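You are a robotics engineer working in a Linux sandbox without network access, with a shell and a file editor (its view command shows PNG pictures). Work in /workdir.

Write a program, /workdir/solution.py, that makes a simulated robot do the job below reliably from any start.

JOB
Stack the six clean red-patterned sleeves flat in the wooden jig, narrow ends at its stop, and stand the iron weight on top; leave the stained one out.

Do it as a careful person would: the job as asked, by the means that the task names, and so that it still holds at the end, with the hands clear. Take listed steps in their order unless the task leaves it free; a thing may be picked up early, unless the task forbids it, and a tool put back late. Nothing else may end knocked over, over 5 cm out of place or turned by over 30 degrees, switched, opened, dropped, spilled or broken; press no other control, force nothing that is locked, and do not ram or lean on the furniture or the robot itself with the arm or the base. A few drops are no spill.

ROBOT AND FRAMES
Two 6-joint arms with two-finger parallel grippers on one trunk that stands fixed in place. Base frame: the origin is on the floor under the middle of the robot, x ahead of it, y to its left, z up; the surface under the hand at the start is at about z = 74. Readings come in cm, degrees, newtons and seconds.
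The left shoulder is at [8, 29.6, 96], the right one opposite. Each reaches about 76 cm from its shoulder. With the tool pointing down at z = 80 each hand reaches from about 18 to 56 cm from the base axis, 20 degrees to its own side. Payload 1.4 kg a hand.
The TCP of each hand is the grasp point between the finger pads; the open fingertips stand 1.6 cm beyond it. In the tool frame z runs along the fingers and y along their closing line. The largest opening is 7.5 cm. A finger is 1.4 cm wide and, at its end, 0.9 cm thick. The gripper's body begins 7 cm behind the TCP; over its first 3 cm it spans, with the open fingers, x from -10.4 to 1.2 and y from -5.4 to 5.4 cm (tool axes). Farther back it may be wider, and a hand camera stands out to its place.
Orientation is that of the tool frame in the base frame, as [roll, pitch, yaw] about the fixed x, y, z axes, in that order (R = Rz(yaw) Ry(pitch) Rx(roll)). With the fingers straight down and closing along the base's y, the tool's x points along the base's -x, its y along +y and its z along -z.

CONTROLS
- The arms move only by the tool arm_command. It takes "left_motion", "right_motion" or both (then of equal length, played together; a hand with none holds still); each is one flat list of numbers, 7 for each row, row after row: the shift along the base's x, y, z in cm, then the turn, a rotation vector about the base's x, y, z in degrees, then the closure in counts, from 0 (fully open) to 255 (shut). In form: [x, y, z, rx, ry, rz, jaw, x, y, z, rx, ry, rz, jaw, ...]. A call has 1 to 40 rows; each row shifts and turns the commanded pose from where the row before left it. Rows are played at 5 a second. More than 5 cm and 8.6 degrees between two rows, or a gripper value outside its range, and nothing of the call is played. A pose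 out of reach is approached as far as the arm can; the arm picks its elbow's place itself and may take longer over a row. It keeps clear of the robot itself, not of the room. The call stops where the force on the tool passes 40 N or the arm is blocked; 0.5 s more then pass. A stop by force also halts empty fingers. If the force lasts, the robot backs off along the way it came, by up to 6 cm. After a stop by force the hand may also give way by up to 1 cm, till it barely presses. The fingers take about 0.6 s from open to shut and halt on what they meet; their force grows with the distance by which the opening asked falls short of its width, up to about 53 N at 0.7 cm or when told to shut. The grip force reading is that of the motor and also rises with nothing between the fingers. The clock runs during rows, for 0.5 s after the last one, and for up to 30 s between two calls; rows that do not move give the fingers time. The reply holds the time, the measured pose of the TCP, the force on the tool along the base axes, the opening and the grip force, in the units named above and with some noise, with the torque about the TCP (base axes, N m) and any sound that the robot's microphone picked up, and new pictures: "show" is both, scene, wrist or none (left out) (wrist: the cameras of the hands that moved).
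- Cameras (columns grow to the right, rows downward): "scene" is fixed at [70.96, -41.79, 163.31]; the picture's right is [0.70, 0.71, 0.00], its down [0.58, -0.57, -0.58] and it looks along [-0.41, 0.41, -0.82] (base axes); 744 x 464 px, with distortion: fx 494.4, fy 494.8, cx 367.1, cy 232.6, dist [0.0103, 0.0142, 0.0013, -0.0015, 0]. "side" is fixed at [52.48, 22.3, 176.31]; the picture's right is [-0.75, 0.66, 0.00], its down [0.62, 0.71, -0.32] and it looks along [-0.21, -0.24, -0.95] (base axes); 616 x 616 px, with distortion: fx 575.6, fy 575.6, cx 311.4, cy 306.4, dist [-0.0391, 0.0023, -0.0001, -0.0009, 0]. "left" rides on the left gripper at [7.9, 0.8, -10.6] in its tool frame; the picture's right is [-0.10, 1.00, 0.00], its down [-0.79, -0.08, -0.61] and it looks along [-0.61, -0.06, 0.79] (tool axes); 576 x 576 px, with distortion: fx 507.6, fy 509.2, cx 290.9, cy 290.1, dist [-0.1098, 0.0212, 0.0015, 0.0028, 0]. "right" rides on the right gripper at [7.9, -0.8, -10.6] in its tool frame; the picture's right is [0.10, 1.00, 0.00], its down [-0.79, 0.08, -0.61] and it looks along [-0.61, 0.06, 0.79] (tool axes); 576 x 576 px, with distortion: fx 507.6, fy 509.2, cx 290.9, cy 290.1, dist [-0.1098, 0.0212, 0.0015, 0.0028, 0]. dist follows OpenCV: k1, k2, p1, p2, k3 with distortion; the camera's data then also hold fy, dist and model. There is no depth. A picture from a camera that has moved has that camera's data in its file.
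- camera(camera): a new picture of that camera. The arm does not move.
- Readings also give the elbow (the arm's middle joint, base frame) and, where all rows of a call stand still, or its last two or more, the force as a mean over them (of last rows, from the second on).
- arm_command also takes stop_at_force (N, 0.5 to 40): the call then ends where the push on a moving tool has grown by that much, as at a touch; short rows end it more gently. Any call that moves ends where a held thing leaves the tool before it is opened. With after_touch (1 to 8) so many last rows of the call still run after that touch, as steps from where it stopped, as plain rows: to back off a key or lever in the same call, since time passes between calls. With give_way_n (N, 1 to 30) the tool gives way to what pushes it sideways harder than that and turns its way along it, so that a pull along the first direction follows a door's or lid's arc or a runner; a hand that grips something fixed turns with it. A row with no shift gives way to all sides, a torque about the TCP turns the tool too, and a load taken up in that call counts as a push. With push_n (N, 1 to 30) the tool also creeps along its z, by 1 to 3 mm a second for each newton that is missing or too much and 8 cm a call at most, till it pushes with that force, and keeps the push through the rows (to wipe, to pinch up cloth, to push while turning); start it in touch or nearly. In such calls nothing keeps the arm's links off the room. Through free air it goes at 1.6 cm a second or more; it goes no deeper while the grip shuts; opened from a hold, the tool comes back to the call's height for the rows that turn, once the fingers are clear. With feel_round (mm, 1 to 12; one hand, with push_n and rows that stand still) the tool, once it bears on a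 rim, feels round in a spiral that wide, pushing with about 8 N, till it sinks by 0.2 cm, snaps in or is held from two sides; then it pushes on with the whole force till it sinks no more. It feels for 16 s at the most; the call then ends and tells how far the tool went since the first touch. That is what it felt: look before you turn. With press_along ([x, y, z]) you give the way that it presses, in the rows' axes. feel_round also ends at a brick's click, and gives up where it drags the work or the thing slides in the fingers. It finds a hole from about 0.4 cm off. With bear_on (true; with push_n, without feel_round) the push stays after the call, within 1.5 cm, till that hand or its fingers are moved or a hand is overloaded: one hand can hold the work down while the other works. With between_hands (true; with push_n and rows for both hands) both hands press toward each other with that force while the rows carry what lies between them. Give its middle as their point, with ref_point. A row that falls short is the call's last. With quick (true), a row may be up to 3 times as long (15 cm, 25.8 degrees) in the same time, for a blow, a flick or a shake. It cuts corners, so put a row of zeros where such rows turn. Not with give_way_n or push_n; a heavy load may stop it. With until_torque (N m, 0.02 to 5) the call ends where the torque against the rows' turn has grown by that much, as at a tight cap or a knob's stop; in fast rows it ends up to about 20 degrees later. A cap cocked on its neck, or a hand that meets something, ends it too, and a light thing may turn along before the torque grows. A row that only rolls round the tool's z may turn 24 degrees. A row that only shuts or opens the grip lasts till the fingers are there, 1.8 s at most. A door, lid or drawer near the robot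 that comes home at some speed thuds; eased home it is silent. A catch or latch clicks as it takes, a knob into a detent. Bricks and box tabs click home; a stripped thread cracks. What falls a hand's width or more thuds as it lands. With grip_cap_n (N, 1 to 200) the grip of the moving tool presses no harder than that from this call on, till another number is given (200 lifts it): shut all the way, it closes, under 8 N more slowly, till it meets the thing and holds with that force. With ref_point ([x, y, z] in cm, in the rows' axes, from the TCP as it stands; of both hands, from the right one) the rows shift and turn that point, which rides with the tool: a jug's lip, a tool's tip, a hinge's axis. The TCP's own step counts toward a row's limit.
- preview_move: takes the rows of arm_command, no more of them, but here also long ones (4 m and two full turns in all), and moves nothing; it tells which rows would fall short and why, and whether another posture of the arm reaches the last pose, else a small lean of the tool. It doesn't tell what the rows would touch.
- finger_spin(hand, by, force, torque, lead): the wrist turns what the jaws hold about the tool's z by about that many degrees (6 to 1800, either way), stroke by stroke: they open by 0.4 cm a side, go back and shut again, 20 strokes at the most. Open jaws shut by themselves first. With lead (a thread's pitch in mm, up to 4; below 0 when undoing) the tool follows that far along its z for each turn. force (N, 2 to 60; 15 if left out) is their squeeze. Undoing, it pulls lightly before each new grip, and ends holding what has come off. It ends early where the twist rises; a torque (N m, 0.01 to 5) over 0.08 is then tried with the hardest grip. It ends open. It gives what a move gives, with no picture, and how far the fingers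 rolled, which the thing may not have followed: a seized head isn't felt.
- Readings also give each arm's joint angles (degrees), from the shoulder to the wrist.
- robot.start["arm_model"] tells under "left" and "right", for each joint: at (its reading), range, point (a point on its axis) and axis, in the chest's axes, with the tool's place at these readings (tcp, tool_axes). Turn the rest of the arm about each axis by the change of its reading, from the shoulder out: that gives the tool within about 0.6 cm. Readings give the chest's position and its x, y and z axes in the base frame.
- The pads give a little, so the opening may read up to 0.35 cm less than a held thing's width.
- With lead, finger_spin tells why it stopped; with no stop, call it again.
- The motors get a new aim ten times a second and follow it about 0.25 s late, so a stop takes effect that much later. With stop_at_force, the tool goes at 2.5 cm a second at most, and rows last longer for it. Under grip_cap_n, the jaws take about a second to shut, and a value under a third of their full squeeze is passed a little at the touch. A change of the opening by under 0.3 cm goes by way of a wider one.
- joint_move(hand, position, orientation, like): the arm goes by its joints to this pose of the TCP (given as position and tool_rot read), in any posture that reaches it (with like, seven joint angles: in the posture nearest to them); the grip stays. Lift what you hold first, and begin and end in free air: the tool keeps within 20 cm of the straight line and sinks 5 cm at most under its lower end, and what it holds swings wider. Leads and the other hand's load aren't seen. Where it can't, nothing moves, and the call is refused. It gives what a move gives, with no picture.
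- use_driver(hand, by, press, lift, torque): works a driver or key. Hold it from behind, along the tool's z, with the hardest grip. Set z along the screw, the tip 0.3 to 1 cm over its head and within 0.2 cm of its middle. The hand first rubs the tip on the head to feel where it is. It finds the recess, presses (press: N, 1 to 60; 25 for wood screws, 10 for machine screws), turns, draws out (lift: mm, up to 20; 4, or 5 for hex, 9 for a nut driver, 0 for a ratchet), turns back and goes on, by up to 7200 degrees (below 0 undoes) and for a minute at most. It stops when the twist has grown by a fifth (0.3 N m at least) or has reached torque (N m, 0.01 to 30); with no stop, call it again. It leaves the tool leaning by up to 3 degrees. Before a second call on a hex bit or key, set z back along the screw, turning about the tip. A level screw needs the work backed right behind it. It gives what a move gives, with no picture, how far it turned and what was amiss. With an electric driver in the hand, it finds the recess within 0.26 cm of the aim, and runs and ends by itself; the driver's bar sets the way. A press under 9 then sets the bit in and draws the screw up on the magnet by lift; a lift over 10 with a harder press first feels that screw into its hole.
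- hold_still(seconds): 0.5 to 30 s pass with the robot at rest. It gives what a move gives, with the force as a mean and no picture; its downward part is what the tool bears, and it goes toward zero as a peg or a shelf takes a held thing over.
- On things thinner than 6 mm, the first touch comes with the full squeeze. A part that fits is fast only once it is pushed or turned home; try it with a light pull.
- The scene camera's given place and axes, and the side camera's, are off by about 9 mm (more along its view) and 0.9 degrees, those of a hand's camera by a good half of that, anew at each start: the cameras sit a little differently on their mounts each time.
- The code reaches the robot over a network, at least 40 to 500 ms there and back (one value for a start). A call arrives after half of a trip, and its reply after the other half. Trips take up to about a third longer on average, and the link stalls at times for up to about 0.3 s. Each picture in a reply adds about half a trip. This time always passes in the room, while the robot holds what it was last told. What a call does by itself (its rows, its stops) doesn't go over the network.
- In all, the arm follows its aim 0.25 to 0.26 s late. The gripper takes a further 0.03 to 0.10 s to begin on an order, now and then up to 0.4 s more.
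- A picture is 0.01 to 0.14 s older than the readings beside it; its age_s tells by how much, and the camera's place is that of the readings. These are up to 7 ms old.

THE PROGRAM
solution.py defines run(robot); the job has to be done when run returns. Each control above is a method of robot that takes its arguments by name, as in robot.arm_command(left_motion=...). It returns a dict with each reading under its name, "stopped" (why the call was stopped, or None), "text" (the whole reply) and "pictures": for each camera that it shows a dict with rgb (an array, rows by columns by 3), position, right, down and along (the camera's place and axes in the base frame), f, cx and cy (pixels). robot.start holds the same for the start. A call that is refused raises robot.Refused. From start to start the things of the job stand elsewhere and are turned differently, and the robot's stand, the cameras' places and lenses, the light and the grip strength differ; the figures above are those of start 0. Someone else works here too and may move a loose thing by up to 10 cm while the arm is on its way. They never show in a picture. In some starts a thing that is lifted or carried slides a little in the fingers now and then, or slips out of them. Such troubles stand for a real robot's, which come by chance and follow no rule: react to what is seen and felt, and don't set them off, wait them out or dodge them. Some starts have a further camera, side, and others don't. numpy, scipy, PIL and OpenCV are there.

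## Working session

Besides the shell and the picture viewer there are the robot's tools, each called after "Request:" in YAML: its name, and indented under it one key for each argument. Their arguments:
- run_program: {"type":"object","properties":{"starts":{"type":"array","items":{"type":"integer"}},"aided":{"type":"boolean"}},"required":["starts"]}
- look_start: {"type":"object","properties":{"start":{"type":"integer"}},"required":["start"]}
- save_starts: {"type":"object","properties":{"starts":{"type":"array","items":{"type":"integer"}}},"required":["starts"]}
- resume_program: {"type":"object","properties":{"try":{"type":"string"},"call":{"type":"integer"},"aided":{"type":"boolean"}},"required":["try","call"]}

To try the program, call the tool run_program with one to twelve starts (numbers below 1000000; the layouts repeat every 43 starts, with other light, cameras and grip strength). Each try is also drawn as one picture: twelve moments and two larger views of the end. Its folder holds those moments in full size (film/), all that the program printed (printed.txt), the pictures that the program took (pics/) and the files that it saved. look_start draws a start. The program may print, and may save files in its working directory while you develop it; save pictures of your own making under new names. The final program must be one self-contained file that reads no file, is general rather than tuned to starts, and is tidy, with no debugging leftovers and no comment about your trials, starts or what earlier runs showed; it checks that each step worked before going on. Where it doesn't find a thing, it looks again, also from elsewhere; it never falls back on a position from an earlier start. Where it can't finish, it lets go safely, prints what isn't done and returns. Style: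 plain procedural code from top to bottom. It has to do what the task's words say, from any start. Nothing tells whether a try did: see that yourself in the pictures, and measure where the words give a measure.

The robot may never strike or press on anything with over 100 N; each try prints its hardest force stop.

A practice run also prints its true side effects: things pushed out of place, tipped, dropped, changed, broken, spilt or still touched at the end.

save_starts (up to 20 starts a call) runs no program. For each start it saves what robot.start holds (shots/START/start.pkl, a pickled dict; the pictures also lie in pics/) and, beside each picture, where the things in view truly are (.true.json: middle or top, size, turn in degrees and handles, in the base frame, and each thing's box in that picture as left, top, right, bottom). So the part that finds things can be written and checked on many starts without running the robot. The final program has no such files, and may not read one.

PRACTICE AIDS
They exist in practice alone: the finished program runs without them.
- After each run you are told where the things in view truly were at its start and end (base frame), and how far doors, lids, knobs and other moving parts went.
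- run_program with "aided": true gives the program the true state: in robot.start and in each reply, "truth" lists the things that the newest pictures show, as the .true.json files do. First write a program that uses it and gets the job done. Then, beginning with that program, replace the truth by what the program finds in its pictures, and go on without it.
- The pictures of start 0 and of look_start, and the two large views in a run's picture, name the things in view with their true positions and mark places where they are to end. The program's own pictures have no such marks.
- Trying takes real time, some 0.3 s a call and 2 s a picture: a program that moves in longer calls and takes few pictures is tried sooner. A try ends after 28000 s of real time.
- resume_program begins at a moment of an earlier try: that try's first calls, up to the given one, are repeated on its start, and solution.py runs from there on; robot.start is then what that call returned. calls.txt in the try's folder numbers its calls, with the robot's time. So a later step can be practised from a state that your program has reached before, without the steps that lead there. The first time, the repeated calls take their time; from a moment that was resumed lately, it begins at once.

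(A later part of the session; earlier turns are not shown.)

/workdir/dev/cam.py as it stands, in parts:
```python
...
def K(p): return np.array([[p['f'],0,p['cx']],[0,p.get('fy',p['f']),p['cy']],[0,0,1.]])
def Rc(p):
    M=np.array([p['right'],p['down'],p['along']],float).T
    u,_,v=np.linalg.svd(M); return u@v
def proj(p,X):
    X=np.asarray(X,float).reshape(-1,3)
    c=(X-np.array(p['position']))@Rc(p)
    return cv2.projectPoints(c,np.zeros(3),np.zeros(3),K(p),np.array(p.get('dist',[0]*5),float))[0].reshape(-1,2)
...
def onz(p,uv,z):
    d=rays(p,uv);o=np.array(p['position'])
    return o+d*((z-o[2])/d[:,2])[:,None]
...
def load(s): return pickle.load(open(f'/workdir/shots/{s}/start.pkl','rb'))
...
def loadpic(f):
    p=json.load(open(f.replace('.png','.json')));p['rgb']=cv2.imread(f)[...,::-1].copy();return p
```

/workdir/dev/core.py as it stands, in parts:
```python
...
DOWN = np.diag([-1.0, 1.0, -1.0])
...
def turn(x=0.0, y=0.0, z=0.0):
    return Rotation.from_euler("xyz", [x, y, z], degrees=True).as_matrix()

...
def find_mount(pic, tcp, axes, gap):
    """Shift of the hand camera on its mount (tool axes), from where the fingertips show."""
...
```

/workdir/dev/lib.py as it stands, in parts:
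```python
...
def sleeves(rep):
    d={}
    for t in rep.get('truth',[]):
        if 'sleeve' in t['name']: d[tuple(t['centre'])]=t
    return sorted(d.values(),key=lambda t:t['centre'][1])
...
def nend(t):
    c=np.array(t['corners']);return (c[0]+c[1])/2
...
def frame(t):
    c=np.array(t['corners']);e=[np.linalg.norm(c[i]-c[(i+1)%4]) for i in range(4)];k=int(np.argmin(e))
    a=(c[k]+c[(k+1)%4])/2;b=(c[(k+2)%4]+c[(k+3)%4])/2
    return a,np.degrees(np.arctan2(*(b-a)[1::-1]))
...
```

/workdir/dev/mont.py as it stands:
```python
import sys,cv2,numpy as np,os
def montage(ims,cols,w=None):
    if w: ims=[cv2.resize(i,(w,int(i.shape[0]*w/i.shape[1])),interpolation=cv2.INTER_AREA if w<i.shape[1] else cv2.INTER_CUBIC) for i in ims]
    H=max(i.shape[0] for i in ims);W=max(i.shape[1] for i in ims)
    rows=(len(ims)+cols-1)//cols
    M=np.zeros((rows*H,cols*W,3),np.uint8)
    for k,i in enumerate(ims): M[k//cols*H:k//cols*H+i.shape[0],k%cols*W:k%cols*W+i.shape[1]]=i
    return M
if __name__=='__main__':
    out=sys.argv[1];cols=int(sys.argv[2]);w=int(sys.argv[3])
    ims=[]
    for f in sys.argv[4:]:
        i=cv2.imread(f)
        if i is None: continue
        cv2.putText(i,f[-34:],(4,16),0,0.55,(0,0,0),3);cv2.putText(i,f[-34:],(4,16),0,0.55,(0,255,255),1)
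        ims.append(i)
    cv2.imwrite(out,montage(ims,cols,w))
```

Request:
run_program:
  starts: [1]
  aided: true

```text
start 1: the program ran to its end; ended at 55 s after 42 calls; force stops 0; side effects: none; picture: runs/016_start1/film.png
truly, at the start (base frame, cm): red-patterned sleeve middle [43.4, 39.2, 75.0]; red-patterned sleeve middle [43.7, 31.9, 75.0]; red-patterned sleeve middle [44.0, 25.1, 75.0]; red-patterned sleeve middle [43.4, 17.9, 75.0]; red-patterned sleeve middle [44.0, 3.9, 75.0]; red-patterned sleeve middle [43.4, -3.2, 75.0]; round iron weight middle [63.7, -15.8, 76.3], turned -60.0 degrees; red locking key middle [33.5, -37.0, 75.0], turned -83.0 degrees; steel printing frame middle [36.0, -54.5, 74.9], turned -90.0 degrees; red locking key middle [41.5, -37.0, 75.0], turned -98.0 degrees; stained red-patterned sleeve middle [43.7, 11.1, 75.0]; spit picture block middle [52.8, -41.5, 75.2], turned -2.0 degrees; letter r block middle [52.8, -48.0, 75.2], turned -96.0 degrees; letter a block middle [52.8, -35.0, 75.2], turned -87.0 degrees; letter a block middle [60.5, -46.1, 75.2], turned 88.0 degrees; letter o block middle [60.5, -40.6, 75.2], turned -85.0 degrees
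truly, at the end (base frame, cm): red-patterned sleeve middle [43.4, 39.2, 75.0]; red-patterned sleeve middle [43.7, 31.9, 75.0]; red-patterned sleeve middle [44.0, 25.1, 75.0]; red-patterned sleeve middle [43.4, 17.9, 75.0]; red-patterned sleeve middle [44.0, 3.9, 75.0]; red-patterned sleeve middle [43.4, -3.2, 75.0]; round iron weight middle [63.7, -15.8, 76.3], turned -60.0 degrees; stained red-patterned sleeve middle [43.7, 11.1, 75.0]; letter a block middle [52.8, -35.0, 75.2], turned -87.0 degrees; red locking key middle [41.5, -37.0, 75.0], turned -98.0 degrees; red locking key middle [33.5, -37.0, 75.0], turned -83.0 degrees; letter m block middle [60.5, -35.0, 75.2], turned -94.0 degrees; spit picture block middle [52.8, -41.5, 75.2], turned -2.0 degrees; letter o block middle [60.5, -40.6, 75.2], turned -85.0 degrees
[29.7 -3.  75. ]
settle 3 [-0.2  -0.33 -0.21] [-0.8  0.3 -0.1]
d t 9.2 p [41.65, -8.75, 79.03] r [134.2, -2.3, -179.9] F [-1.0, -1.1, 6.2] gap 5.97 gf 0.0 stop None
[41.65 -9.74 75.78]
d t 10.7 p [41.7, -8.75, 79.1] r [134.1, -2.3, -179.9] F [1.9, 1.7, 1.1] gap 5.97 gf 0.1 stop None
[41.7  -9.74 75.85]
f t 12.2 p [41.61, -8.49, 79.1] r [134.6, -3.1, 179.3] F [1.7, -5.1, 3.4] gap 5.98 gf 0.1 stop None
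     0 red-p nend [29.7 -3.  75. ] yaw -0.6 z [75.0, 75.0, 75.0, 75.1] 75.1
     1 red-p nend [30.3  4.  75. ] yaw -0.2 z [75.0, 75.0, 75.0, 75.1] 75.1
f t 14.0 p [41.68, -8.24, 79.02] r [136.4, -3.9, 177.9] F [-1.8, -10.3, 6.9] gap 6.02 gf 0.2 stop None
     0 red-p nend [29.7 -3.  75. ] yaw -0.6 z [75.0, 75.0, 75.0, 75.1] 75.1
     1 red-p nend [30.3  4.  75. ] yaw -0.2 z [75.0, 75.0, 75.0, 75.1] 75.1
c t 16.4 p [41.46, -6.27, 78.99] r [136.0, -1.6, -179.7] F [-4.2, -0.9, 1.9] gap 0.03 gf 40.8 stop None
     0 red-p nend [29.7 -3.  75. ] yaw -0.6 z [75.0, 75.0, 75.0, 75.1] 75.1
     1 red-p nend [30.3  4.  75. ] yaw -0.2 z [75.0, 75.0, 75.0, 75.1] 75.1
up t 18.6 p [41.1, -6.33, 83.35] r [136.3, -2.8, -179.6] F [0.4, 0.1, -3.2] gap 0.03 gf 40.9 stop None
     0 red-p nend [29.7 -3.  75. ] yaw -0.6 z [75.0, 75.0, 75.0, 75.1] 75.1
     1 red-p nend [30.3  4.  75. ] yaw -0.2 z [75.0, 75.0, 75.0, 75.1] 75.1
up t 20.9 p [41.27, -6.38, 91.23] r [136.4, -3.0, -179.7] F [0.0, 0.2, -4.0] gap 0.03 gf 40.9 stop None
     0 red-p nend [29.7 -3.  75. ] yaw -0.6 z [75.0, 75.0, 75.0, 75.1] 75.1
     1 red-p nend [30.3  4.  75. ] yaw -0.2 z [75.0, 75.0, 75.0, 75.1] 75.1
flat t 23.4 p [41.66, -5.87, 93.13] r [106.0, -0.5, -179.0] F [0.7, 0.3, 3.1] gap 0.03 gf 40.8 stop None
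     0 red-p nend [29.7 -3.  75. ] yaw -0.6 z [75.0, 75.0, 75.0, 75.1] 75.1
     1 red-p nend [30.3  4.  75. ] yaw -0.2 z [75.0, 75.0, 75.0, 75.1] 75.1
hang t 27.0 p [41.33, -6.16, 93.16] r [154.1, -1.4, 179.7] F [-8.9, -3.8, -2.3] gap 0.03 gf 40.6 stop None
     0 red-p nend [29.7 -3.  75. ] yaw -0.6 z [75.0, 75.0, 75.0, 75.1] 75.1
     1 red-p nend [30.3  4.  75. ] yaw -0.2 z [75.0, 75.0, 75.0, 75.1] 75.1
```

```bash
cd /workdir; python3 dev/mont.py dev/m1.png 4 450 $(ls runs/016_start1/pics/*_right.png | tail -n +2) $(ls runs/016_start1/pics/*_scene.png | tail -4)
```

```text
(no output)
```

View /workdir/dev/m1.png

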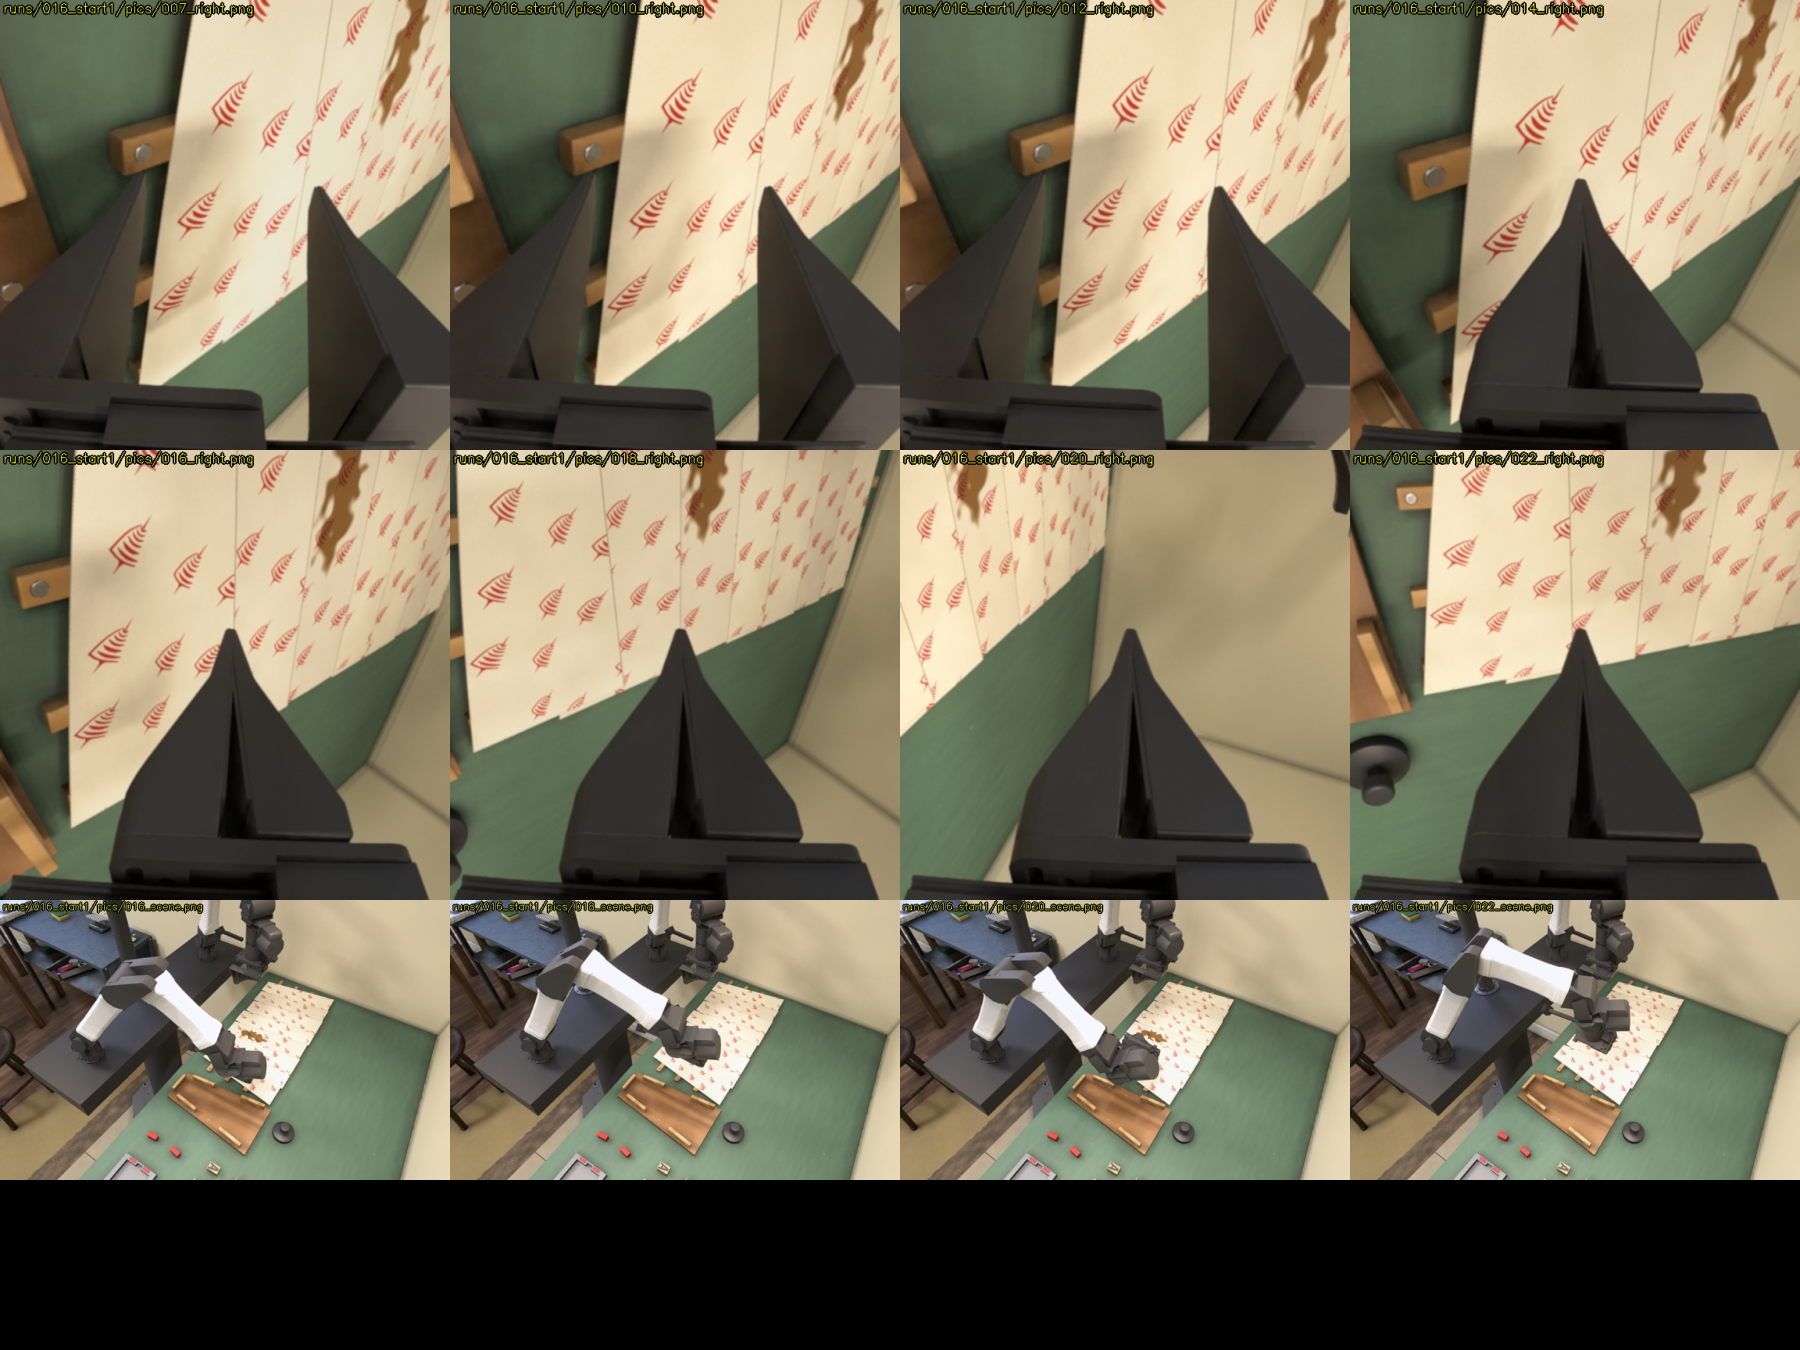

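```bash
cd /workdir; cat > dev/kin.py <<'EOF'
import numpy as np,pickle
from scipy.spatial.transform import Rotation as Rot
np.set_printoptions(precision=2,suppress=True,linewidth=170)
st,LOG=pickle.load(open('/workdir/runs/016_start1/log.pkl','rb'))
if __name__=='__main__':
    import json;print(st.keys());print(st['arm_model']['right']);print([k for k in st['arm_model']])
    print({k:v for k,v in LOG[0][3].items() if k!='text'})
EOF
find runs/016_start1 -name log.pkl; python3 dev/kin.py
```

```text
runs/016_start1/log.pkl
dict_keys(['stopped', 'text', 't', 'left_position', 'left_tool_rot', 'left_force', 'left_torque', 'left_finger_gap', 'left_grip_force', 'left_joint angles', 'left_elbow', 'right_position', 'right_tool_rot', 'right_force', 'right_torque', 'right_finger_gap', 'right_grip_force', 'right_joint angles', 'right_elbow', 'chest position', 'chest axes', 'arm_model'])
{'at': [-26.59, 6.59, 0.0, 101.44, 73.03, 90.31, -26.06], 'range': [[-148.0, 173.0], [-88.0, 118.0], [0.0, 0.0], [2.0, 175.0], [-88.0, 88.0], [2.0, 178.0], [-118.0, 118.0]], 'point': [[6.0, -30.0, -4.09], [7.79, -30.89, 0.0], [7.79, -30.89, 0.0], [10.5, -32.25, 26.23], [32.99, -43.51, 24.35], [36.4, -45.22, 16.88], [32.8, -43.44, 13.42]], 'axis': [[0.0, 0.0, 1.0], [0.4476, 0.8942, 0.0], [0.0, 0.0, 0.0], [0.4476, 0.8942, 0.0], [0.4476, 0.8942, 0.0], [-0.8941, 0.4475, 0.0184], [-0.0189, 0.0034, -0.9998]], 'slides': [False, False, False, False, False, False, False], 'tcp': [28.16, -43.35, 0.41], 'tool_axes': [[-0.9998, 0.0091, 0.0189], [0.0091, 1.0, 0.0033], [-0.0189, 0.0034, -0.9998]]}
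['left', 'right']
{'stopped': None, 't': 2.8, 'left_position': [29.79, 15.4, 96.56], 'left_tool_rot': [179.9, 0.5, 179.5], 'left_force': [-0.2, 0.5, -0.4], 'left_torque': [-0.02, 0.03, -0.02], 'left_finger_gap': 7.49, 'left_grip_force': 0.0, 'left_joint angles': [27.6, 9.6, 0.0, 97.4, 72.7, 90.3, 27.1], 'left_elbow': [11.85, 26.99, 121.87], 'right_position': [41.4, -9.37, 86.2], 'right_tool_rot': [137.5, -0.7, -179.3], 'right_force': [-6.0, 0.3, -0.2], 'right_torque': [-0.11, 0.06, 0.06], 'right_finger_gap': 6.0, 'right_grip_force': 0.2, 'right_joint angles': [13.3, 35.9, 0.0, 95.5, 38.0, 48.6, 16.8], 'right_elbow': [22.98, -26.32, 117.32], "right joints allow a turn about the tool's z of": [100.0, -140.0], 'chest position': [-0.01, 0.0, 96.0], 'chest axes': [[1.0, 0.0, 0.0], [0.0, 1.0, 0.0], [0.0, 0.0, 1.0]]}
```

```bash
cd /workdir; cat > dev/kin.py <<'EOF'
import numpy as np,pickle,sys
from scipy.spatial.transform import Rotation as Rot
np.set_printoptions(precision=2,suppress=True,linewidth=170)
J6=[0,1,3,4,5,6]
def fk(m,q):
    R=np.eye(3);t=np.zeros(3);P=[];A=[]
    for k,j in enumerate(J6):
        p=R@m['point'][j]+t;a=R@m['axis'][j];P.append(p);A.append(a)
        D=Rot.from_rotvec(a*(q[k]-m['at'][j]),degrees=True).as_matrix()
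        R=D@R;t=D@(t-p)+p
    tcp=R@m['tcp']+t;A=np.array(A);P=np.array(P)
    return tcp+[0,0,96],R@np.array(m['tool_axes']).T,np.vstack([np.cross(A,tcp-P).T*np.pi/180,A.T])
def ik(m,p,R,q):
    q=np.array(q,float)
    for i in range(8):
        a,B,J=fk(m,q);q+=np.linalg.solve(J,np.r_[p-a,Rot.from_matrix(R@B.T).as_rotvec(degrees=True)])
    return q
def pose(r,h): return np.array(r[h+'_position']),Rot.from_euler('xyz',r[h+'_tool_rot'],degrees=True).as_matrix()
if __name__=='__main__':
    st,LOG=pickle.load(open(sys.argv[1],'rb'));h='right';m=st['arm_model'][h]
    cp,cR=pose(st,h);q0=np.array(st[h+'_joint angles'])[J6]
    for hh,rows,k,r in LOG:
        for w in np.reshape(rows,(-1,7)): cp=cp+w[:3];cR=Rot.from_rotvec(w[3:6],degrees=True).as_matrix()@cR
        qr=np.array(r[h+'_joint angles'])[J6];q=ik(m,*pose(r,h),qr);qc=ik(m,cp,cR,q)
        print('dq',q-q0,'cmd-q',qc-q,'chk %.2f'%abs(q-qr).max(),'F',r[h+'_force']);q0=q
EOF
python3 dev/kin.py runs/016_start1/log.pkl
```

```text
dq [ 39.87  29.29  -5.86 -35.05 -41.7   42.97] cmd-q [ 0.31  1.07 -0.88 -2.78 -2.02  2.  ] chk 0.07 F [-6.0, 0.3, -0.2]
dq [  0.16   6.46   0.94 -13.16  -2.89   3.21] cmd-q [-0.04  1.51  0.26 -0.9  -1.2   0.3 ] chk 0.11 F [0.3, 0.3, 3.6]
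dq [-0.17  0.2   0.72 -0.2   0.02 -0.4 ] cmd-q [-0.13  1.6   0.36  0.79 -0.68 -0.69] chk 0.08 F [-0.7, 0.7, 3.6]
dq [-0.02  0.31  0.14  1.79  0.07 -1.2 ] cmd-q [-0.25  1.46  0.57  0.54 -0.19 -0.54] chk 0.14 F [-0.3, 0.3, 2.2]
dq [-0.05 -0.02  0.5   0.07 -0.03 -0.06] cmd-q [-0.34  1.4   0.33  0.76  0.31 -0.7 ] chk 0.16 F [-0.3, 0.7, 2.2]
dq [-0.21  3.58  0.35 -1.82 -0.6  -0.12] cmd-q [-0.13  2.41  0.41 -2.44  0.91 -0.57] chk 0.09 F [-1.0, -1.1, 6.2]
dq [-0.04  0.   -0.15  0.15 -0.1  -0.03] cmd-q [-0.08  0.06  0.46 -0.13  1.02 -0.55] chk 0.07 F [1.9, 1.7, 1.1]
dq [ 0.42 -0.12  0.16 -0.25  0.52  1.57] cmd-q [ 1.5   0.45 -0.1  -1.63  0.89  0.6 ] chk 0.05 F [1.7, -5.1, 3.4]
dq [ 0.68 -0.2  -0.21  0.11  1.88  2.25] cmd-q [ 2.79  1.03 -0.48 -3.33 -0.54  0.98] chk 0.07 F [-1.8, -10.3, 6.9]
dq [ 2.84  0.01 -0.06 -2.63  0.36  0.53] cmd-q [-0.05  1.02 -0.42 -0.7  -0.9   0.45] chk 0.03 F [-4.2, -0.9, 1.9]
dq [ 0.05 -5.54 -1.83  8.65 -0.07 -0.06] cmd-q [-0.1  -1.14 -0.91  0.67 -0.83  0.51] chk 0.05 F [0.4, 0.1, -3.2]
dq [-0.12 -7.1  -7.84 15.19  0.03 -0.05] cmd-q [ 0.02 -1.08 -1.16  0.6  -0.86  0.57] chk 0.15 F [0.0, 0.2, -4.0]
dq [ -5.28  -0.38  16.65 -35.96 -28.78  11.6 ] cmd-q [-0.35  1.06  0.3  -0.69 -1.18  0.39] chk 0.12 F [0.7, 0.3, 3.1]
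dq [ 10.94   1.59 -30.34  51.5   46.72  -9.02] cmd-q [ 0.24  1.53 -1.55  0.84  0.8   0.36] chk 0.12 F [-8.9, -3.8, -2.3]
dq [ -5.37  -0.8   11.84 -12.8  -16.26  -1.48] cmd-q [-0.26 -1.49  0.69 -2.12 -2.53 -0.54] chk 0.09 F [8.6, 3.1, -0.2]
dq [-0.37 -0.5   0.08 -0.82 -1.87 -1.84] cmd-q [-0.15 -1.61 -0.81  0.36 -0.84 -0.54] chk 0.09 F [0.7, 2.0, -3.6]
dq [ 1.91  2.24 -4.86 -0.05  2.73  1.79] cmd-q [ 0.36  1.49 -1.7  -0.12  1.16  0.62] chk 0.04 F [-7.3, -2.4, -1.1]
dq [-0.12 -9.5  19.18 -8.8   0.32  1.46] cmd-q [ 0.12 -1.23  1.11 -2.29 -0.49  0.63] chk 0.07 F [6.0, 0.3, -0.2]
dq [ -0.47   5.71 -11.28   0.35  -5.35   0.06] cmd-q [-0.32  1.67 -1.75  1.54 -1.61 -0.86] chk 0.07 F [-6.5, 0.0, -1.2]
dq [-0.46  2.71 -5.77  7.52  3.04 -2.36] cmd-q [-0.25  1.36 -1.26  1.2   1.46 -0.87] chk 0.07 F [-8.1, -1.6, -1.1]
dq [-0.69 -2.56  6.99 -0.44 -2.04 -0.56] cmd-q [-0.33 -1.55  0.88 -1.32 -1.43 -0.37] chk 0.07 F [6.6, 1.4, 0.1]
dq [-0.17 -0.49 -0.04 -0.43 -2.43 -4.1 ] cmd-q [-0.48 -1.48 -1.2   0.09 -1.35 -1.1 ] chk 0.04 F [-0.7, 1.3, -2.4]
dq [  0.59  13.11 -25.32  16.73   0.5   -0.98] cmd-q [ 0.29  1.55 -1.84  3.03  0.93 -0.77] chk 0.09 F [-8.4, -2.8, -2.4]
dq [ 1.45 -1.2   3.17 -4.23  4.21  4.74] cmd-q [ 0.3  -1.89  0.77 -1.54  1.4   0.89] chk 0.09 F [9.5, 1.9, -0.5]
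dq [ -0.37 -17.49  29.09 -19.61  -0.45   5.21] cmd-q [-0.36 -1.46  1.28 -3.24 -1.42  1.09] chk 0.15 F [5.6, 1.3, 0.4]
dq [ -3.17   2.21 -11.32  13.48  -0.3   -4.21] cmd-q [-0.27  1.43 -1.41  1.93 -0.25 -1.12] chk 0.23 F [-9.0, -0.5, -1.5]
dq [  4.54  11.75 -17.6    6.08   3.8   -0.19] cmd-q [ 0.22  1.4  -1.26  1.39  1.42  0.56] chk 0.07 F [-8.3, -2.0, -1.4]
dq [-3.17 -2.94  4.17  0.87  0.07 -3.26] cmd-q [-0.28 -1.63  1.    0.33 -1.34 -1.25] chk 0.16 F [8.8, 1.8, 0.7]
dq [  4.25  -4.21  14.44 -17.08  -0.45  11.81] cmd-q [ 0.3  -1.72  0.85 -1.54 -0.07  1.29] chk 0.06 F [8.0, 1.2, -0.3]
dq [-2.49 -1.59  2.92  1.44 -6.52 -9.53] cmd-q [-0.25 -1.24  0.35  1.44 -1.82 -1.96] chk 0.06 F [7.7, 2.9, -0.2]
dq [ 1.8   3.54 -6.53  4.31  2.58  1.7 ] cmd-q [ 0.3   1.3  -1.54  1.32  1.24  0.66] chk 0.13 F [-7.8, -2.8, -0.8]
dq [-3.32  1.3  -0.64  3.54  1.35 -3.33] cmd-q [-0.25  1.65 -1.4   1.44  0.84 -1.29] chk 0.05 F [-7.6, -0.6, 0.4]
dq [-0.63 -4.24  0.84  0.82  0.71 -0.49] cmd-q [-0.25 -0.91  0.49  0.78  0.88 -0.33] chk 0.06 F [6.8, 1.7, 0.8]
dq [  2.49  -3.55  13.94 -11.03  -1.17   5.44] cmd-q [ 0.16 -1.62  0.85 -2.18 -1.39  1.05] chk 0.10 F [6.8, 0.9, -1.3]
dq [ -4.04   8.54 -21.98  16.33  -3.75  -6.77] cmd-q [-0.36  1.38 -1.46  3.23 -1.61 -1.83] chk 0.18 F [-8.4, -0.8, -1.4]
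```

```bash
cd /workdir; cat > dev/motion.py <<'EOF'
from core import *
JOINTS = [0, 1, 3, 4, 5, 6]
PLAY = np.array([0.3, 1.45, 1.15, 0.75, 0.85, 0.55])
LOG=[]

def rotvec(axes):
    return Rotation.from_matrix(axes).as_rotvec(degrees=True)

def spin(vector):
    return Rotation.from_rotvec(vector, degrees=True).as_matrix()

def forward(arm, q):
    """Pose of the TCP at these joint angles, and how it changes with each of them."""
    model, axes, shift, joints = arm["model"], np.eye(3), arm["chest"], []
    for angle, j in zip(q, JOINTS):
        point, axis = axes @ model["point"][j] + shift, axes @ model["axis"][j]
        joints.append((point, axis))
        step = spin(axis * (angle - model["at"][j]))
        axes, shift = step @ axes, step @ (shift - point) + point
    tcp = axes @ model["tcp"] + shift
    points, lines = np.array(joints).transpose(1, 0, 2)
    return tcp, axes @ np.transpose(model["tool_axes"]), np.vstack([np.radians(np.cross(lines, tcp - points).T), lines.T])

def inverse(arm, place, axes, q):
    """Joint angles for a pose, starting from q, and what is left of the distance to it."""
    low, high = np.array(arm["model"]["range"])[JOINTS].T
    for _ in range(25):
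        tcp, now, jacobian = forward(arm, q)
        error = np.r_[place - tcp, rotvec(axes @ now.T)]
        if np.abs(error).max() < 0.005:
            break
        step = np.linalg.solve(jacobian.T @ jacobian + 1e-4 * np.eye(6), jacobian.T @ error)
        q = np.clip(q + step / max(1, np.abs(step).max() / 20), low, high)
    return q, np.abs(error).max()

def read(arm, reply):
    name = arm["name"]
    arm["place"], arm["axes"] = np.array(reply[name + "_position"], float), turn(*reply[name + "_tool_rot"])
    arm["q"] = inverse(arm, arm["place"], arm["axes"], np.array(reply[name + "_joint angles"], float)[JOINTS])[0]
    arm["gap"], arm["force"] = reply[name + "_finger_gap"], np.array(reply[name + "_force"], float)
    arm["reply"]=reply

def new_arm(robot, name):
    start = robot.start
    arm = {"name": name, "model": start["arm_model"][name], "chest": np.array(start["chest position"], float),
           "opening": 7.5, "lead": np.array([-PLAY, PLAY])}
    read(arm, start)
    arm["aim"] = arm["place"], arm["axes"]
    arm["mount"] = find_mount(start["pictures"][name], arm["place"], arm["axes"], arm["gap"])[0]
    return arm

def move(robot, arm, poses, opening=None, step=2.5, rest=2, free=True, **options):
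    """Take the TCP through the poses on straight lines, aiming each joint past its goal by its friction."""
    arm["opening"] = arm["opening"] if opening is None else opening
    counts = 255 * (1 - arm["opening"] / 7.5)
    q, (aim, aim_axes) = arm["q"], arm["aim"]
    lead = np.clip(inverse(arm, aim, aim_axes, q)[0] - q, *arm["lead"])
    place, axes, rows, way, anchor = arm["place"], arm["axes"], [], np.zeros(6), q
    for goal, goal_axes in poses:
        swing = rotvec(goal_axes @ axes.T)
        n = int(max(np.linalg.norm(goal - place) / step, np.linalg.norm(swing) / (2 * step))) + 1
        for s in np.arange(1, n + 1) / n:
            q = inverse(arm, place + s * (goal - place), spin(s * swing) @ axes, q)[0]
            moving = np.abs(q - anchor) > 0.08
            way, anchor = np.where(moving, np.sign(q - anchor), way), np.where(moving, q, anchor)
            lead = np.where(way > 0, arm["lead"][1], np.where(way < 0, arm["lead"][0], 0.6 * lead + 0.4 * arm["lead"].mean(0)))
            target, target_axes, _ = forward(arm, q + lead)
            row = np.r_[target - aim, rotvec(target_axes @ aim_axes.T)]
            parts = int(max(np.linalg.norm(row[:3]) / 4.9, np.linalg.norm(row[3:]) / 8.4)) + 1
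            rows += [[*(row / parts), counts]] * parts
            aim, aim_axes = target, target_axes
        place, axes = goal, goal_axes
    rows += [[0, 0, 0, 0, 0, 0, counts]] * rest
    before = arm["q"]
    for k in range(0, len(rows), 40):
        reply = robot.arm_command(**{arm["name"] + "_motion": np.ravel(rows[k:k + 40]).tolist()}, **(options if k + 40 >= len(rows) else {}))
        if reply["stopped"]:
            break
    read(arm, reply)
    arm["aim"] = (arm["place"], arm["axes"]) if reply["stopped"] else (aim, aim_axes)
    if free and rest and not reply["stopped"]:
        lag = inverse(arm, aim, aim_axes, arm["q"])[0] - arm["q"]
        for j in np.flatnonzero((way * (arm["q"] - before) > 0.15)):
            side = int(way[j] > 0)
            change = lag[j] - arm["lead"][side, j]
            arm["lead"][side, j] += 0.8 * change
            arm["lead"][1 - side, j] += 0.15 * change
    if len(poses): print('  mv t %.1f'%reply['t'],'err',arm['place']-poses[-1][0],rotvec(arm['axes']@poses[-1][1].T),'F',arm['force'],'gap',arm['gap'],reply['stopped'] or '',flush=True)
    return reply
EOF
cat > solution.py <<'EOF'
import sys; sys.path.insert(0,'/workdir/dev')
from lib import sleeves,nend,frame
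from motion import *
def tr(robot,idx=(0,1)):
    for i,t in enumerate(sleeves(robot.camera(camera='side'))):
        if i in idx:
            a,y=frame(t);print('     ',i,t['name'][:5],'nend',a,'yaw %.1f'%y,'z',[c[2] for c in t['corners']],t['top_z'])
def run(robot):
    A=new_arm(robot,'right')
    S=sleeves(robot.start);p=nend(S[0]);print(p)
    phi=45;g=6;R=turn(x=phi)@DOWN
    tip=R@np.array([0,-g/2,1.6])
    e=p+np.array([13.9,-4.4,0])+(-1.0,-1,1.2)-tip
    P=lambda *d:(e+d,R)
    move(robot,A,[P(0,-1.5,6),P(0,-1.5,2)],g)
    move(robot,A,[P(0,-1.5,1)],show='wrist')
    move(robot,A,[P(0,-1.5,-1.6)],step=1,free=False,show='wrist')
    z=A['place'][2]-e[2];print('table',z)
    move(robot,A,[P(0,-1.5,z+.15)],show='wrist')
    move(robot,A,[P(0,1.2,z+.15)],step=.6,free=False,show='wrist');tr(robot)
    move(robot,A,[],0,rest=4,show='wrist');tr(robot);print(A['gap'])
    move(robot,A,[P(0,1,4)],show='both');tr(robot)
    move(robot,A,[P(0,0,12)],show='both');tr(robot)
    if A['gap']>0.05:
        move(robot,A,[(e+(0,0,12),turn(x=75)@DOWN)],show='both');tr(robot)
        move(robot,A,[(e+(0,0,12),turn(x=25)@DOWN)],show='both');tr(robot)
    print(A['lead'])
EOF
```

```text
(no output)
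```

Request:
run_program:
  starts: [1]
  aided: true

```text
start 1: the program ran to its end; ended at 19 s after 12 calls; force stops 0; side effects: none; picture: runs/017_start1/film.png
truly, at the start (base frame, cm): red-patterned sleeve middle [43.4, 39.2, 75.0]; red-patterned sleeve middle [43.7, 31.9, 75.0]; red-patterned sleeve middle [44.0, 25.1, 75.0]; red-patterned sleeve middle [43.4, 17.9, 75.0]; red-patterned sleeve middle [44.0, 3.9, 75.0]; red-patterned sleeve middle [43.4, -3.2, 75.0]; round iron weight middle [63.7, -15.8, 76.3], turned -60.0 degrees; red locking key middle [33.5, -37.0, 75.0], turned -83.0 degrees; steel printing frame middle [36.0, -54.5, 74.9], turned -90.0 degrees; red locking key middle [41.5, -37.0, 75.0], turned -98.0 degrees; stained red-patterned sleeve middle [43.7, 11.1, 75.0]; spit picture block middle [52.8, -41.5, 75.2], turned -2.0 degrees; letter r block middle [52.8, -48.0, 75.2], turned -96.0 degrees; letter a block middle [52.8, -35.0, 75.2], turned -87.0 degrees; letter a block middle [60.5, -46.1, 75.2], turned 88.0 degrees; letter o block middle [60.5, -40.6, 75.2], turned -85.0 degrees
truly, at the end (base frame, cm): red-patterned sleeve middle [43.4, 39.2, 75.0]; red-patterned sleeve middle [43.7, 31.9, 75.0]; red-patterned sleeve middle [44.0, 25.1, 75.0]; red-patterned sleeve middle [43.4, 17.9, 75.0]; red-patterned sleeve middle [44.0, 3.9, 75.0]; red-patterned sleeve middle [43.4, -3.2, 75.0]; round iron weight middle [63.7, -15.8, 76.3], turned -60.0 degrees; stained red-patterned sleeve middle [43.7, 11.1, 75.0]; letter a block middle [52.8, -35.0, 75.2], turned -87.0 degrees; red locking key middle [41.5, -37.0, 75.0], turned -98.0 degrees; red locking key middle [33.5, -37.0, 75.0], turned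 -83.0 degrees; letter m block middle [60.5, -35.0, 75.2], turned -94.0 degrees; spit picture block middle [52.8, -41.5, 75.2], turned -2.0 degrees; letter o block middle [60.5, -40.6, 75.2], turned -85.0 degrees
[29.7 -3.  75. ]
  mv t 5.0 err [-0.44 -0.09 -0.54] [-0.5  1.1  0.2] F [0.6 0.1 2.5] gap 6.02 
  mv t 6.3 err [-0.04 -0.08  0.02] [ 0.1  0.2 -0.5] F [0.1 0.1 3.4] gap 6.02 
  mv t 8.1 err [-0.08  0.08  0.29] [0.  0.2 0. ] F [-4.4 -1.3  4.8] gap 5.97 
table -1.3126911934581216
  mv t 9.5 err [ 0.05 -0.04  0.01] [ 0.1 -0.  -0.2] F [ 4.8  1.2 -3.8] gap 6.0 
  mv t 11.7 err [ 0.4  -1.56 -0.08] [-2.27  1.25 -2.58] F [-8.4 -8.2  6.1] gap 6.0 
      0 red-p nend [29.7 -3.  75. ] yaw -0.6 z [75.0, 75.0, 75.0, 75.1] 75.1
      1 red-p nend [30.3  4.  75. ] yaw -0.2 z [75.0, 75.0, 75.0, 75.1] 75.1
      0 red-p nend [29.7 -3.  75. ] yaw -0.6 z [75.0, 75.0, 75.0, 75.1] 75.1
      1 red-p nend [30.3  4.  75. ] yaw -0.2 z [75.0, 75.0, 75.0, 75.1] 75.1
0.01
  mv t 15.9 err [0.25 0.2  0.28] [ 0.2 -0.6  0.1] F [-0.5  1.4 -3.5] gap 0.01 
      0 red-p nend [29.7 -3.  75. ] yaw -0.6 z [75.0, 75.0, 75.0, 75.1] 75.1
      1 red-p nend [30.3  4.  75. ] yaw -0.2 z [75.0, 75.0, 75.0, 75.1] 75.1
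  mv t 18.3 err [-0.11  0.01 -0.05] [ 0.1 -0.2  0.2] F [-1.   1.2 -3.9] gap 0.01 
      0 red-p nend [29.7 -3.  75. ] yaw -0.6 z [75.0, 75.0, 75.0, 75.1] 75.1
      1 red-p nend [30.3  4.  75. ] yaw -0.2 z [75.0, 75.0, 75.0, 75.1] 75.1
[[-0.27 -1.24 -1.21 -0.74 -0.9  -0.51]
 [ 0.23  1.16  0.74  1.1   0.84  0.34]]
```

```bash
cd /workdir; python3 dev/mont.py dev/m1.png 4 450 $(ls runs/017_start1/pics/*_right.png | tail -n +3) $(ls runs/017_start1/pics/*_scene.png | tail -4)
```

```text
(no output)
```

View /workdir/dev/m1.png

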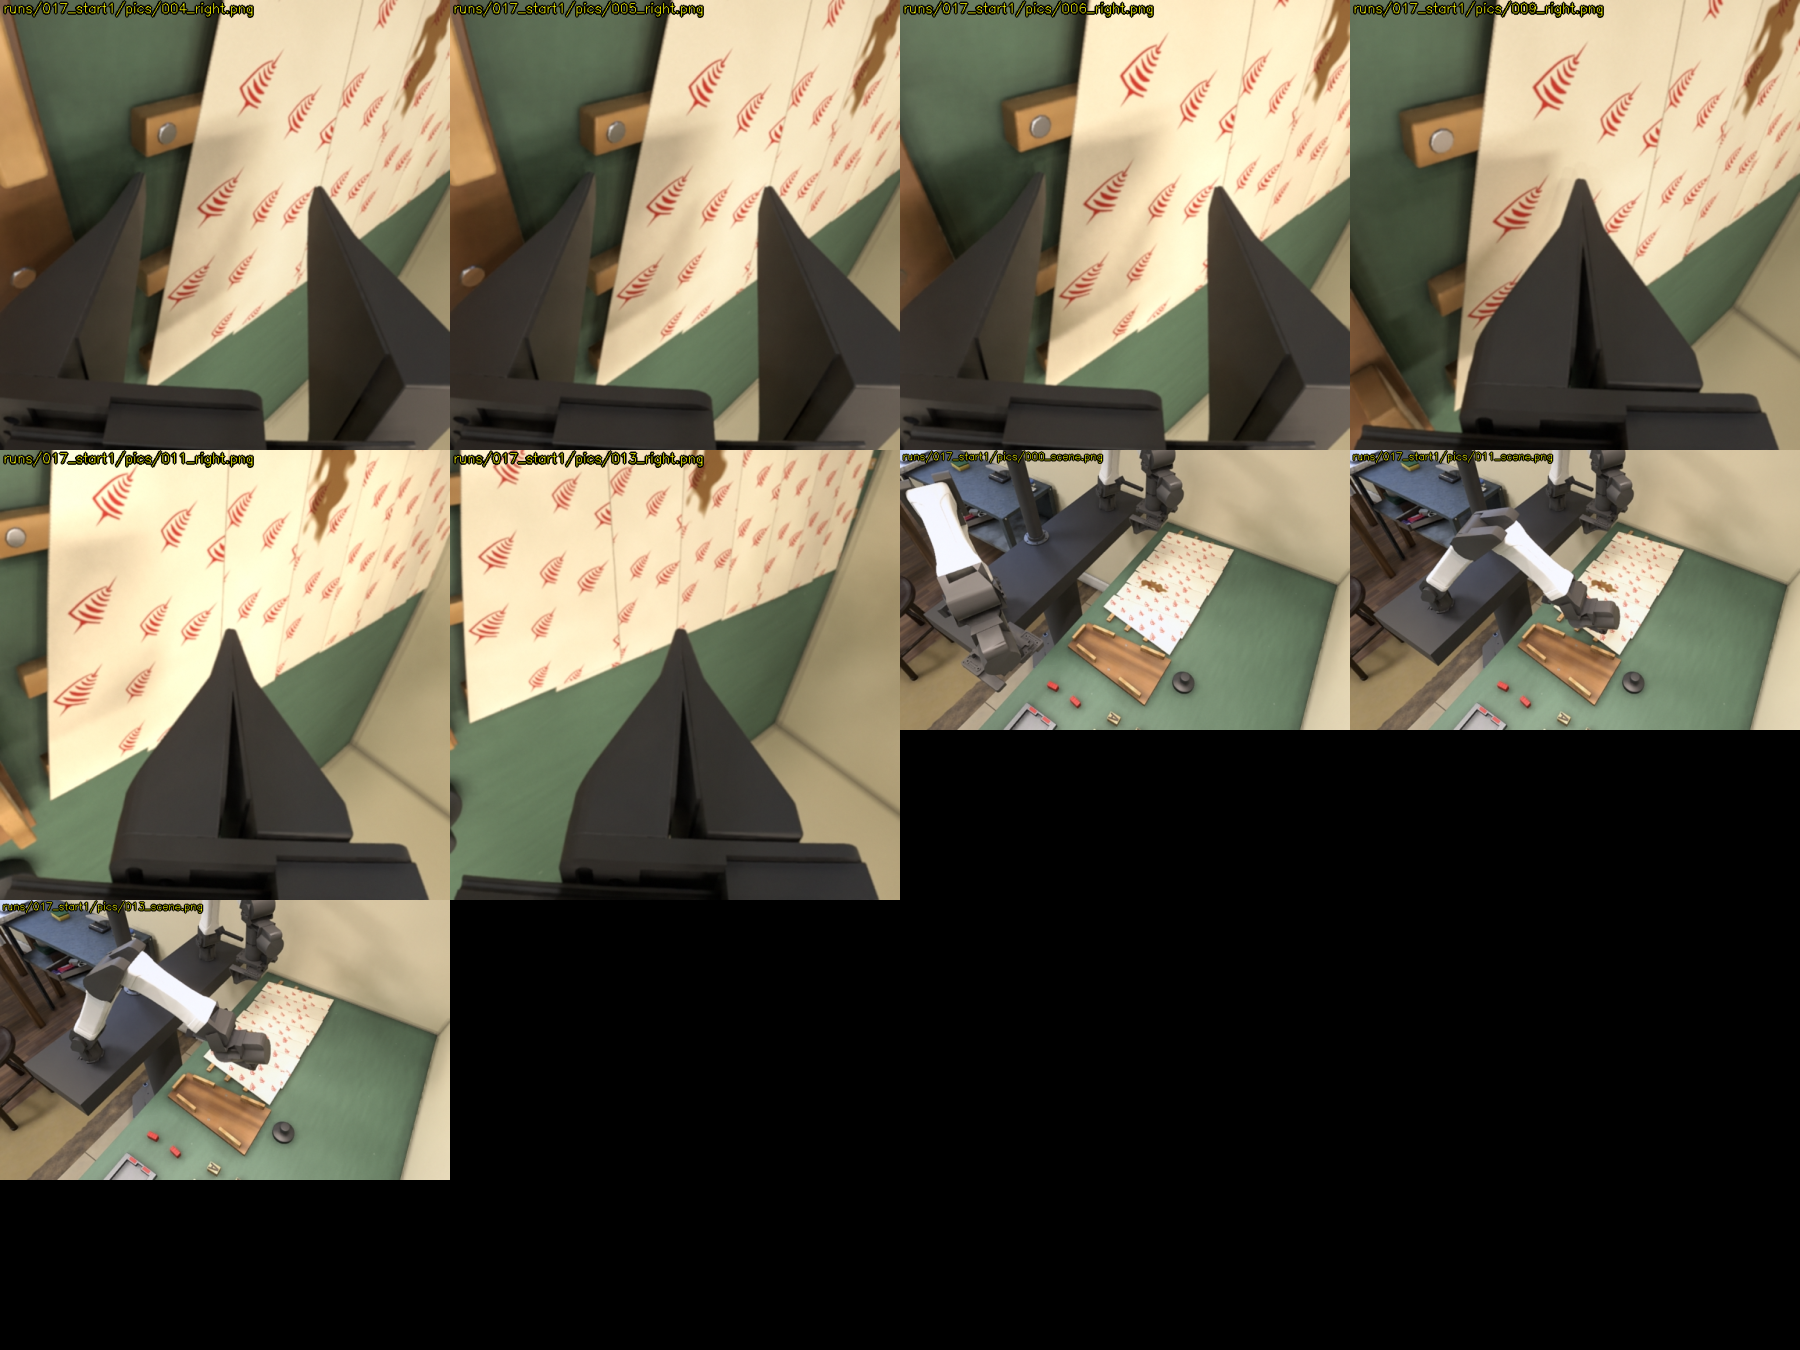

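```bash
cd /workdir; cat > dev/trk.py <<'EOF'
import sys;sys.path.insert(0,'/workdir/dev')
from cam import *
import core
from scipy.spatial.transform import Rotation as Rot
np.set_printoptions(precision=2,suppress=True)
def rel(f0,fs,z,tip=np.array([0,-3,1.6]),mount=(0,0,0)):
    p0=loadpic(f0);g0=cv2.cvtColor(p0['rgb'],cv2.COLOR_RGB2GRAY)
    a=p0['rgb'].astype(int);m=((a[...,0]-a[...,1]>60)&(a[...,0]>120)&(a[...,1]-a[...,2]<25)).astype(np.uint8)
    m=cv2.dilate(m,np.ones((5,5)));m[400:]=0
    sift=cv2.SIFT_create();k0,d0=sift.detectAndCompute(g0,m)
    cam=np.array([7.9,-.8,-10.6]);CA=np.array([[.1,1,0],[-.79,.08,-.61],[-.61,.06,.79]]).T
    for f in fs:
        p=loadpic(f);k,d=sift.detectAndCompute(cv2.cvtColor(p['rgb'],cv2.COLOR_RGB2GRAY),None)
        X0=onz(p0,[q.pt for q in k0],z);pr=proj(p,X0);kp=np.array([q.pt for q in k])
        D=np.linalg.norm(d0[:,None]-d[None],axis=2)+1e4*(np.linalg.norm(pr[:,None]-kp[None],axis=2)>35)
        j=D.argmin(1);ok=D.min(1)<200
        _,rv,tv,inl=cv2.solvePnPRansac(X0[ok],kp[j[ok]],K(p),np.array(p['dist']),reprojectionError=1.0)
        R=cv2.Rodrigues(rv)[0].T;c=-R@tv.ravel()
        t=lambda R,c:c+R@np.linalg.inv(CA)@(tip-cam)
        print(f[-13:],len(inl),'tip read',t(Rc(p),np.array(p['position'])),'seen-read',t(R,c)-t(Rc(p),np.array(p['position'])),Rot.from_matrix(R@Rc(p).T).as_rotvec(degrees=True))
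if __name__=='__main__':
    F=sorted(glob.glob(sys.argv[1]+'/pics/*_right.png'))[1:]
    rel(F[0],F[:int(sys.argv[2])],float(sys.argv[3]))
EOF
python3 dev/trk.py runs/017_start1 4 75.9;python3 dev/trk.py runs/015_start1 5 75.9
```

```text
003_right.png 16 tip read [42.45 -9.87 77.31] seen-read [10.71 13.    6.83] [-92.98  76.58  -0.05]
007_right.png 16 tip read [41.95 -9.75 78.24] seen-read [17.42 18.27  9.85] [-87.08  83.01  -0.22]
008_right.png 11 tip read [41.48 -9.96 75.53] seen-read [14.5   9.98  6.52] [-81.02 118.53   0.38]
009_right.png 8 tip read [41.42 -9.8  75.48] seen-read [10.88 12.22 10.02] [-91.35  80.14  -0.21]
011_right.png 5 tip read [41.37 -9.66 75.47] seen-read [12.   11.3  10.98] [-82.08  83.72   0.09]Traceback (most recent call last):
  File "/workdir/dev/trk.py", line 23, in <module>
    rel(F[0],F[:int(sys.argv[2])],float(sys.argv[3]))
    ~~~^^^^^^^^^^^^^^^^^^^^^^^^^^^^^^^^^^^^^^^^^^^^^^
  File "/workdir/dev/trk.py", line 20, in rel
    print(f[-13:],len(inl),'tip read',t(Rc(p),np.array(p['position'])),'seen-read',t(R,c)-t(Rc(p),np.array(p['position'])),Rot.from_matrix(R@Rc(p).T).as_rotvec(degrees=True))
                  ~~~^^^^^
TypeError: object of type 'NoneType' has no len()
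Traceback (most recent call last):
  File "/workdir/dev/trk.py", line 23, in <module>
    rel(F[0],F[:int(sys.argv[2])],float(sys.argv[3]))
    ~~~^^^^^^^^^^^^^^^^^^^^^^^^^^^^^^^^^^^^^^^^^^^^^^
  File "/workdir/dev/trk.py", line 20, in rel
    print(f[-13:],len(inl),'tip read',t(Rc(p),np.array(p['position'])),'seen-read',t(R,c)-t(Rc(p),np.array(p['position'])),Rot.from_matrix(R@Rc(p).T).as_rotvec(degrees=True))
                  ~~~^^^^^
TypeError: object of type 'NoneType' has no len()
```

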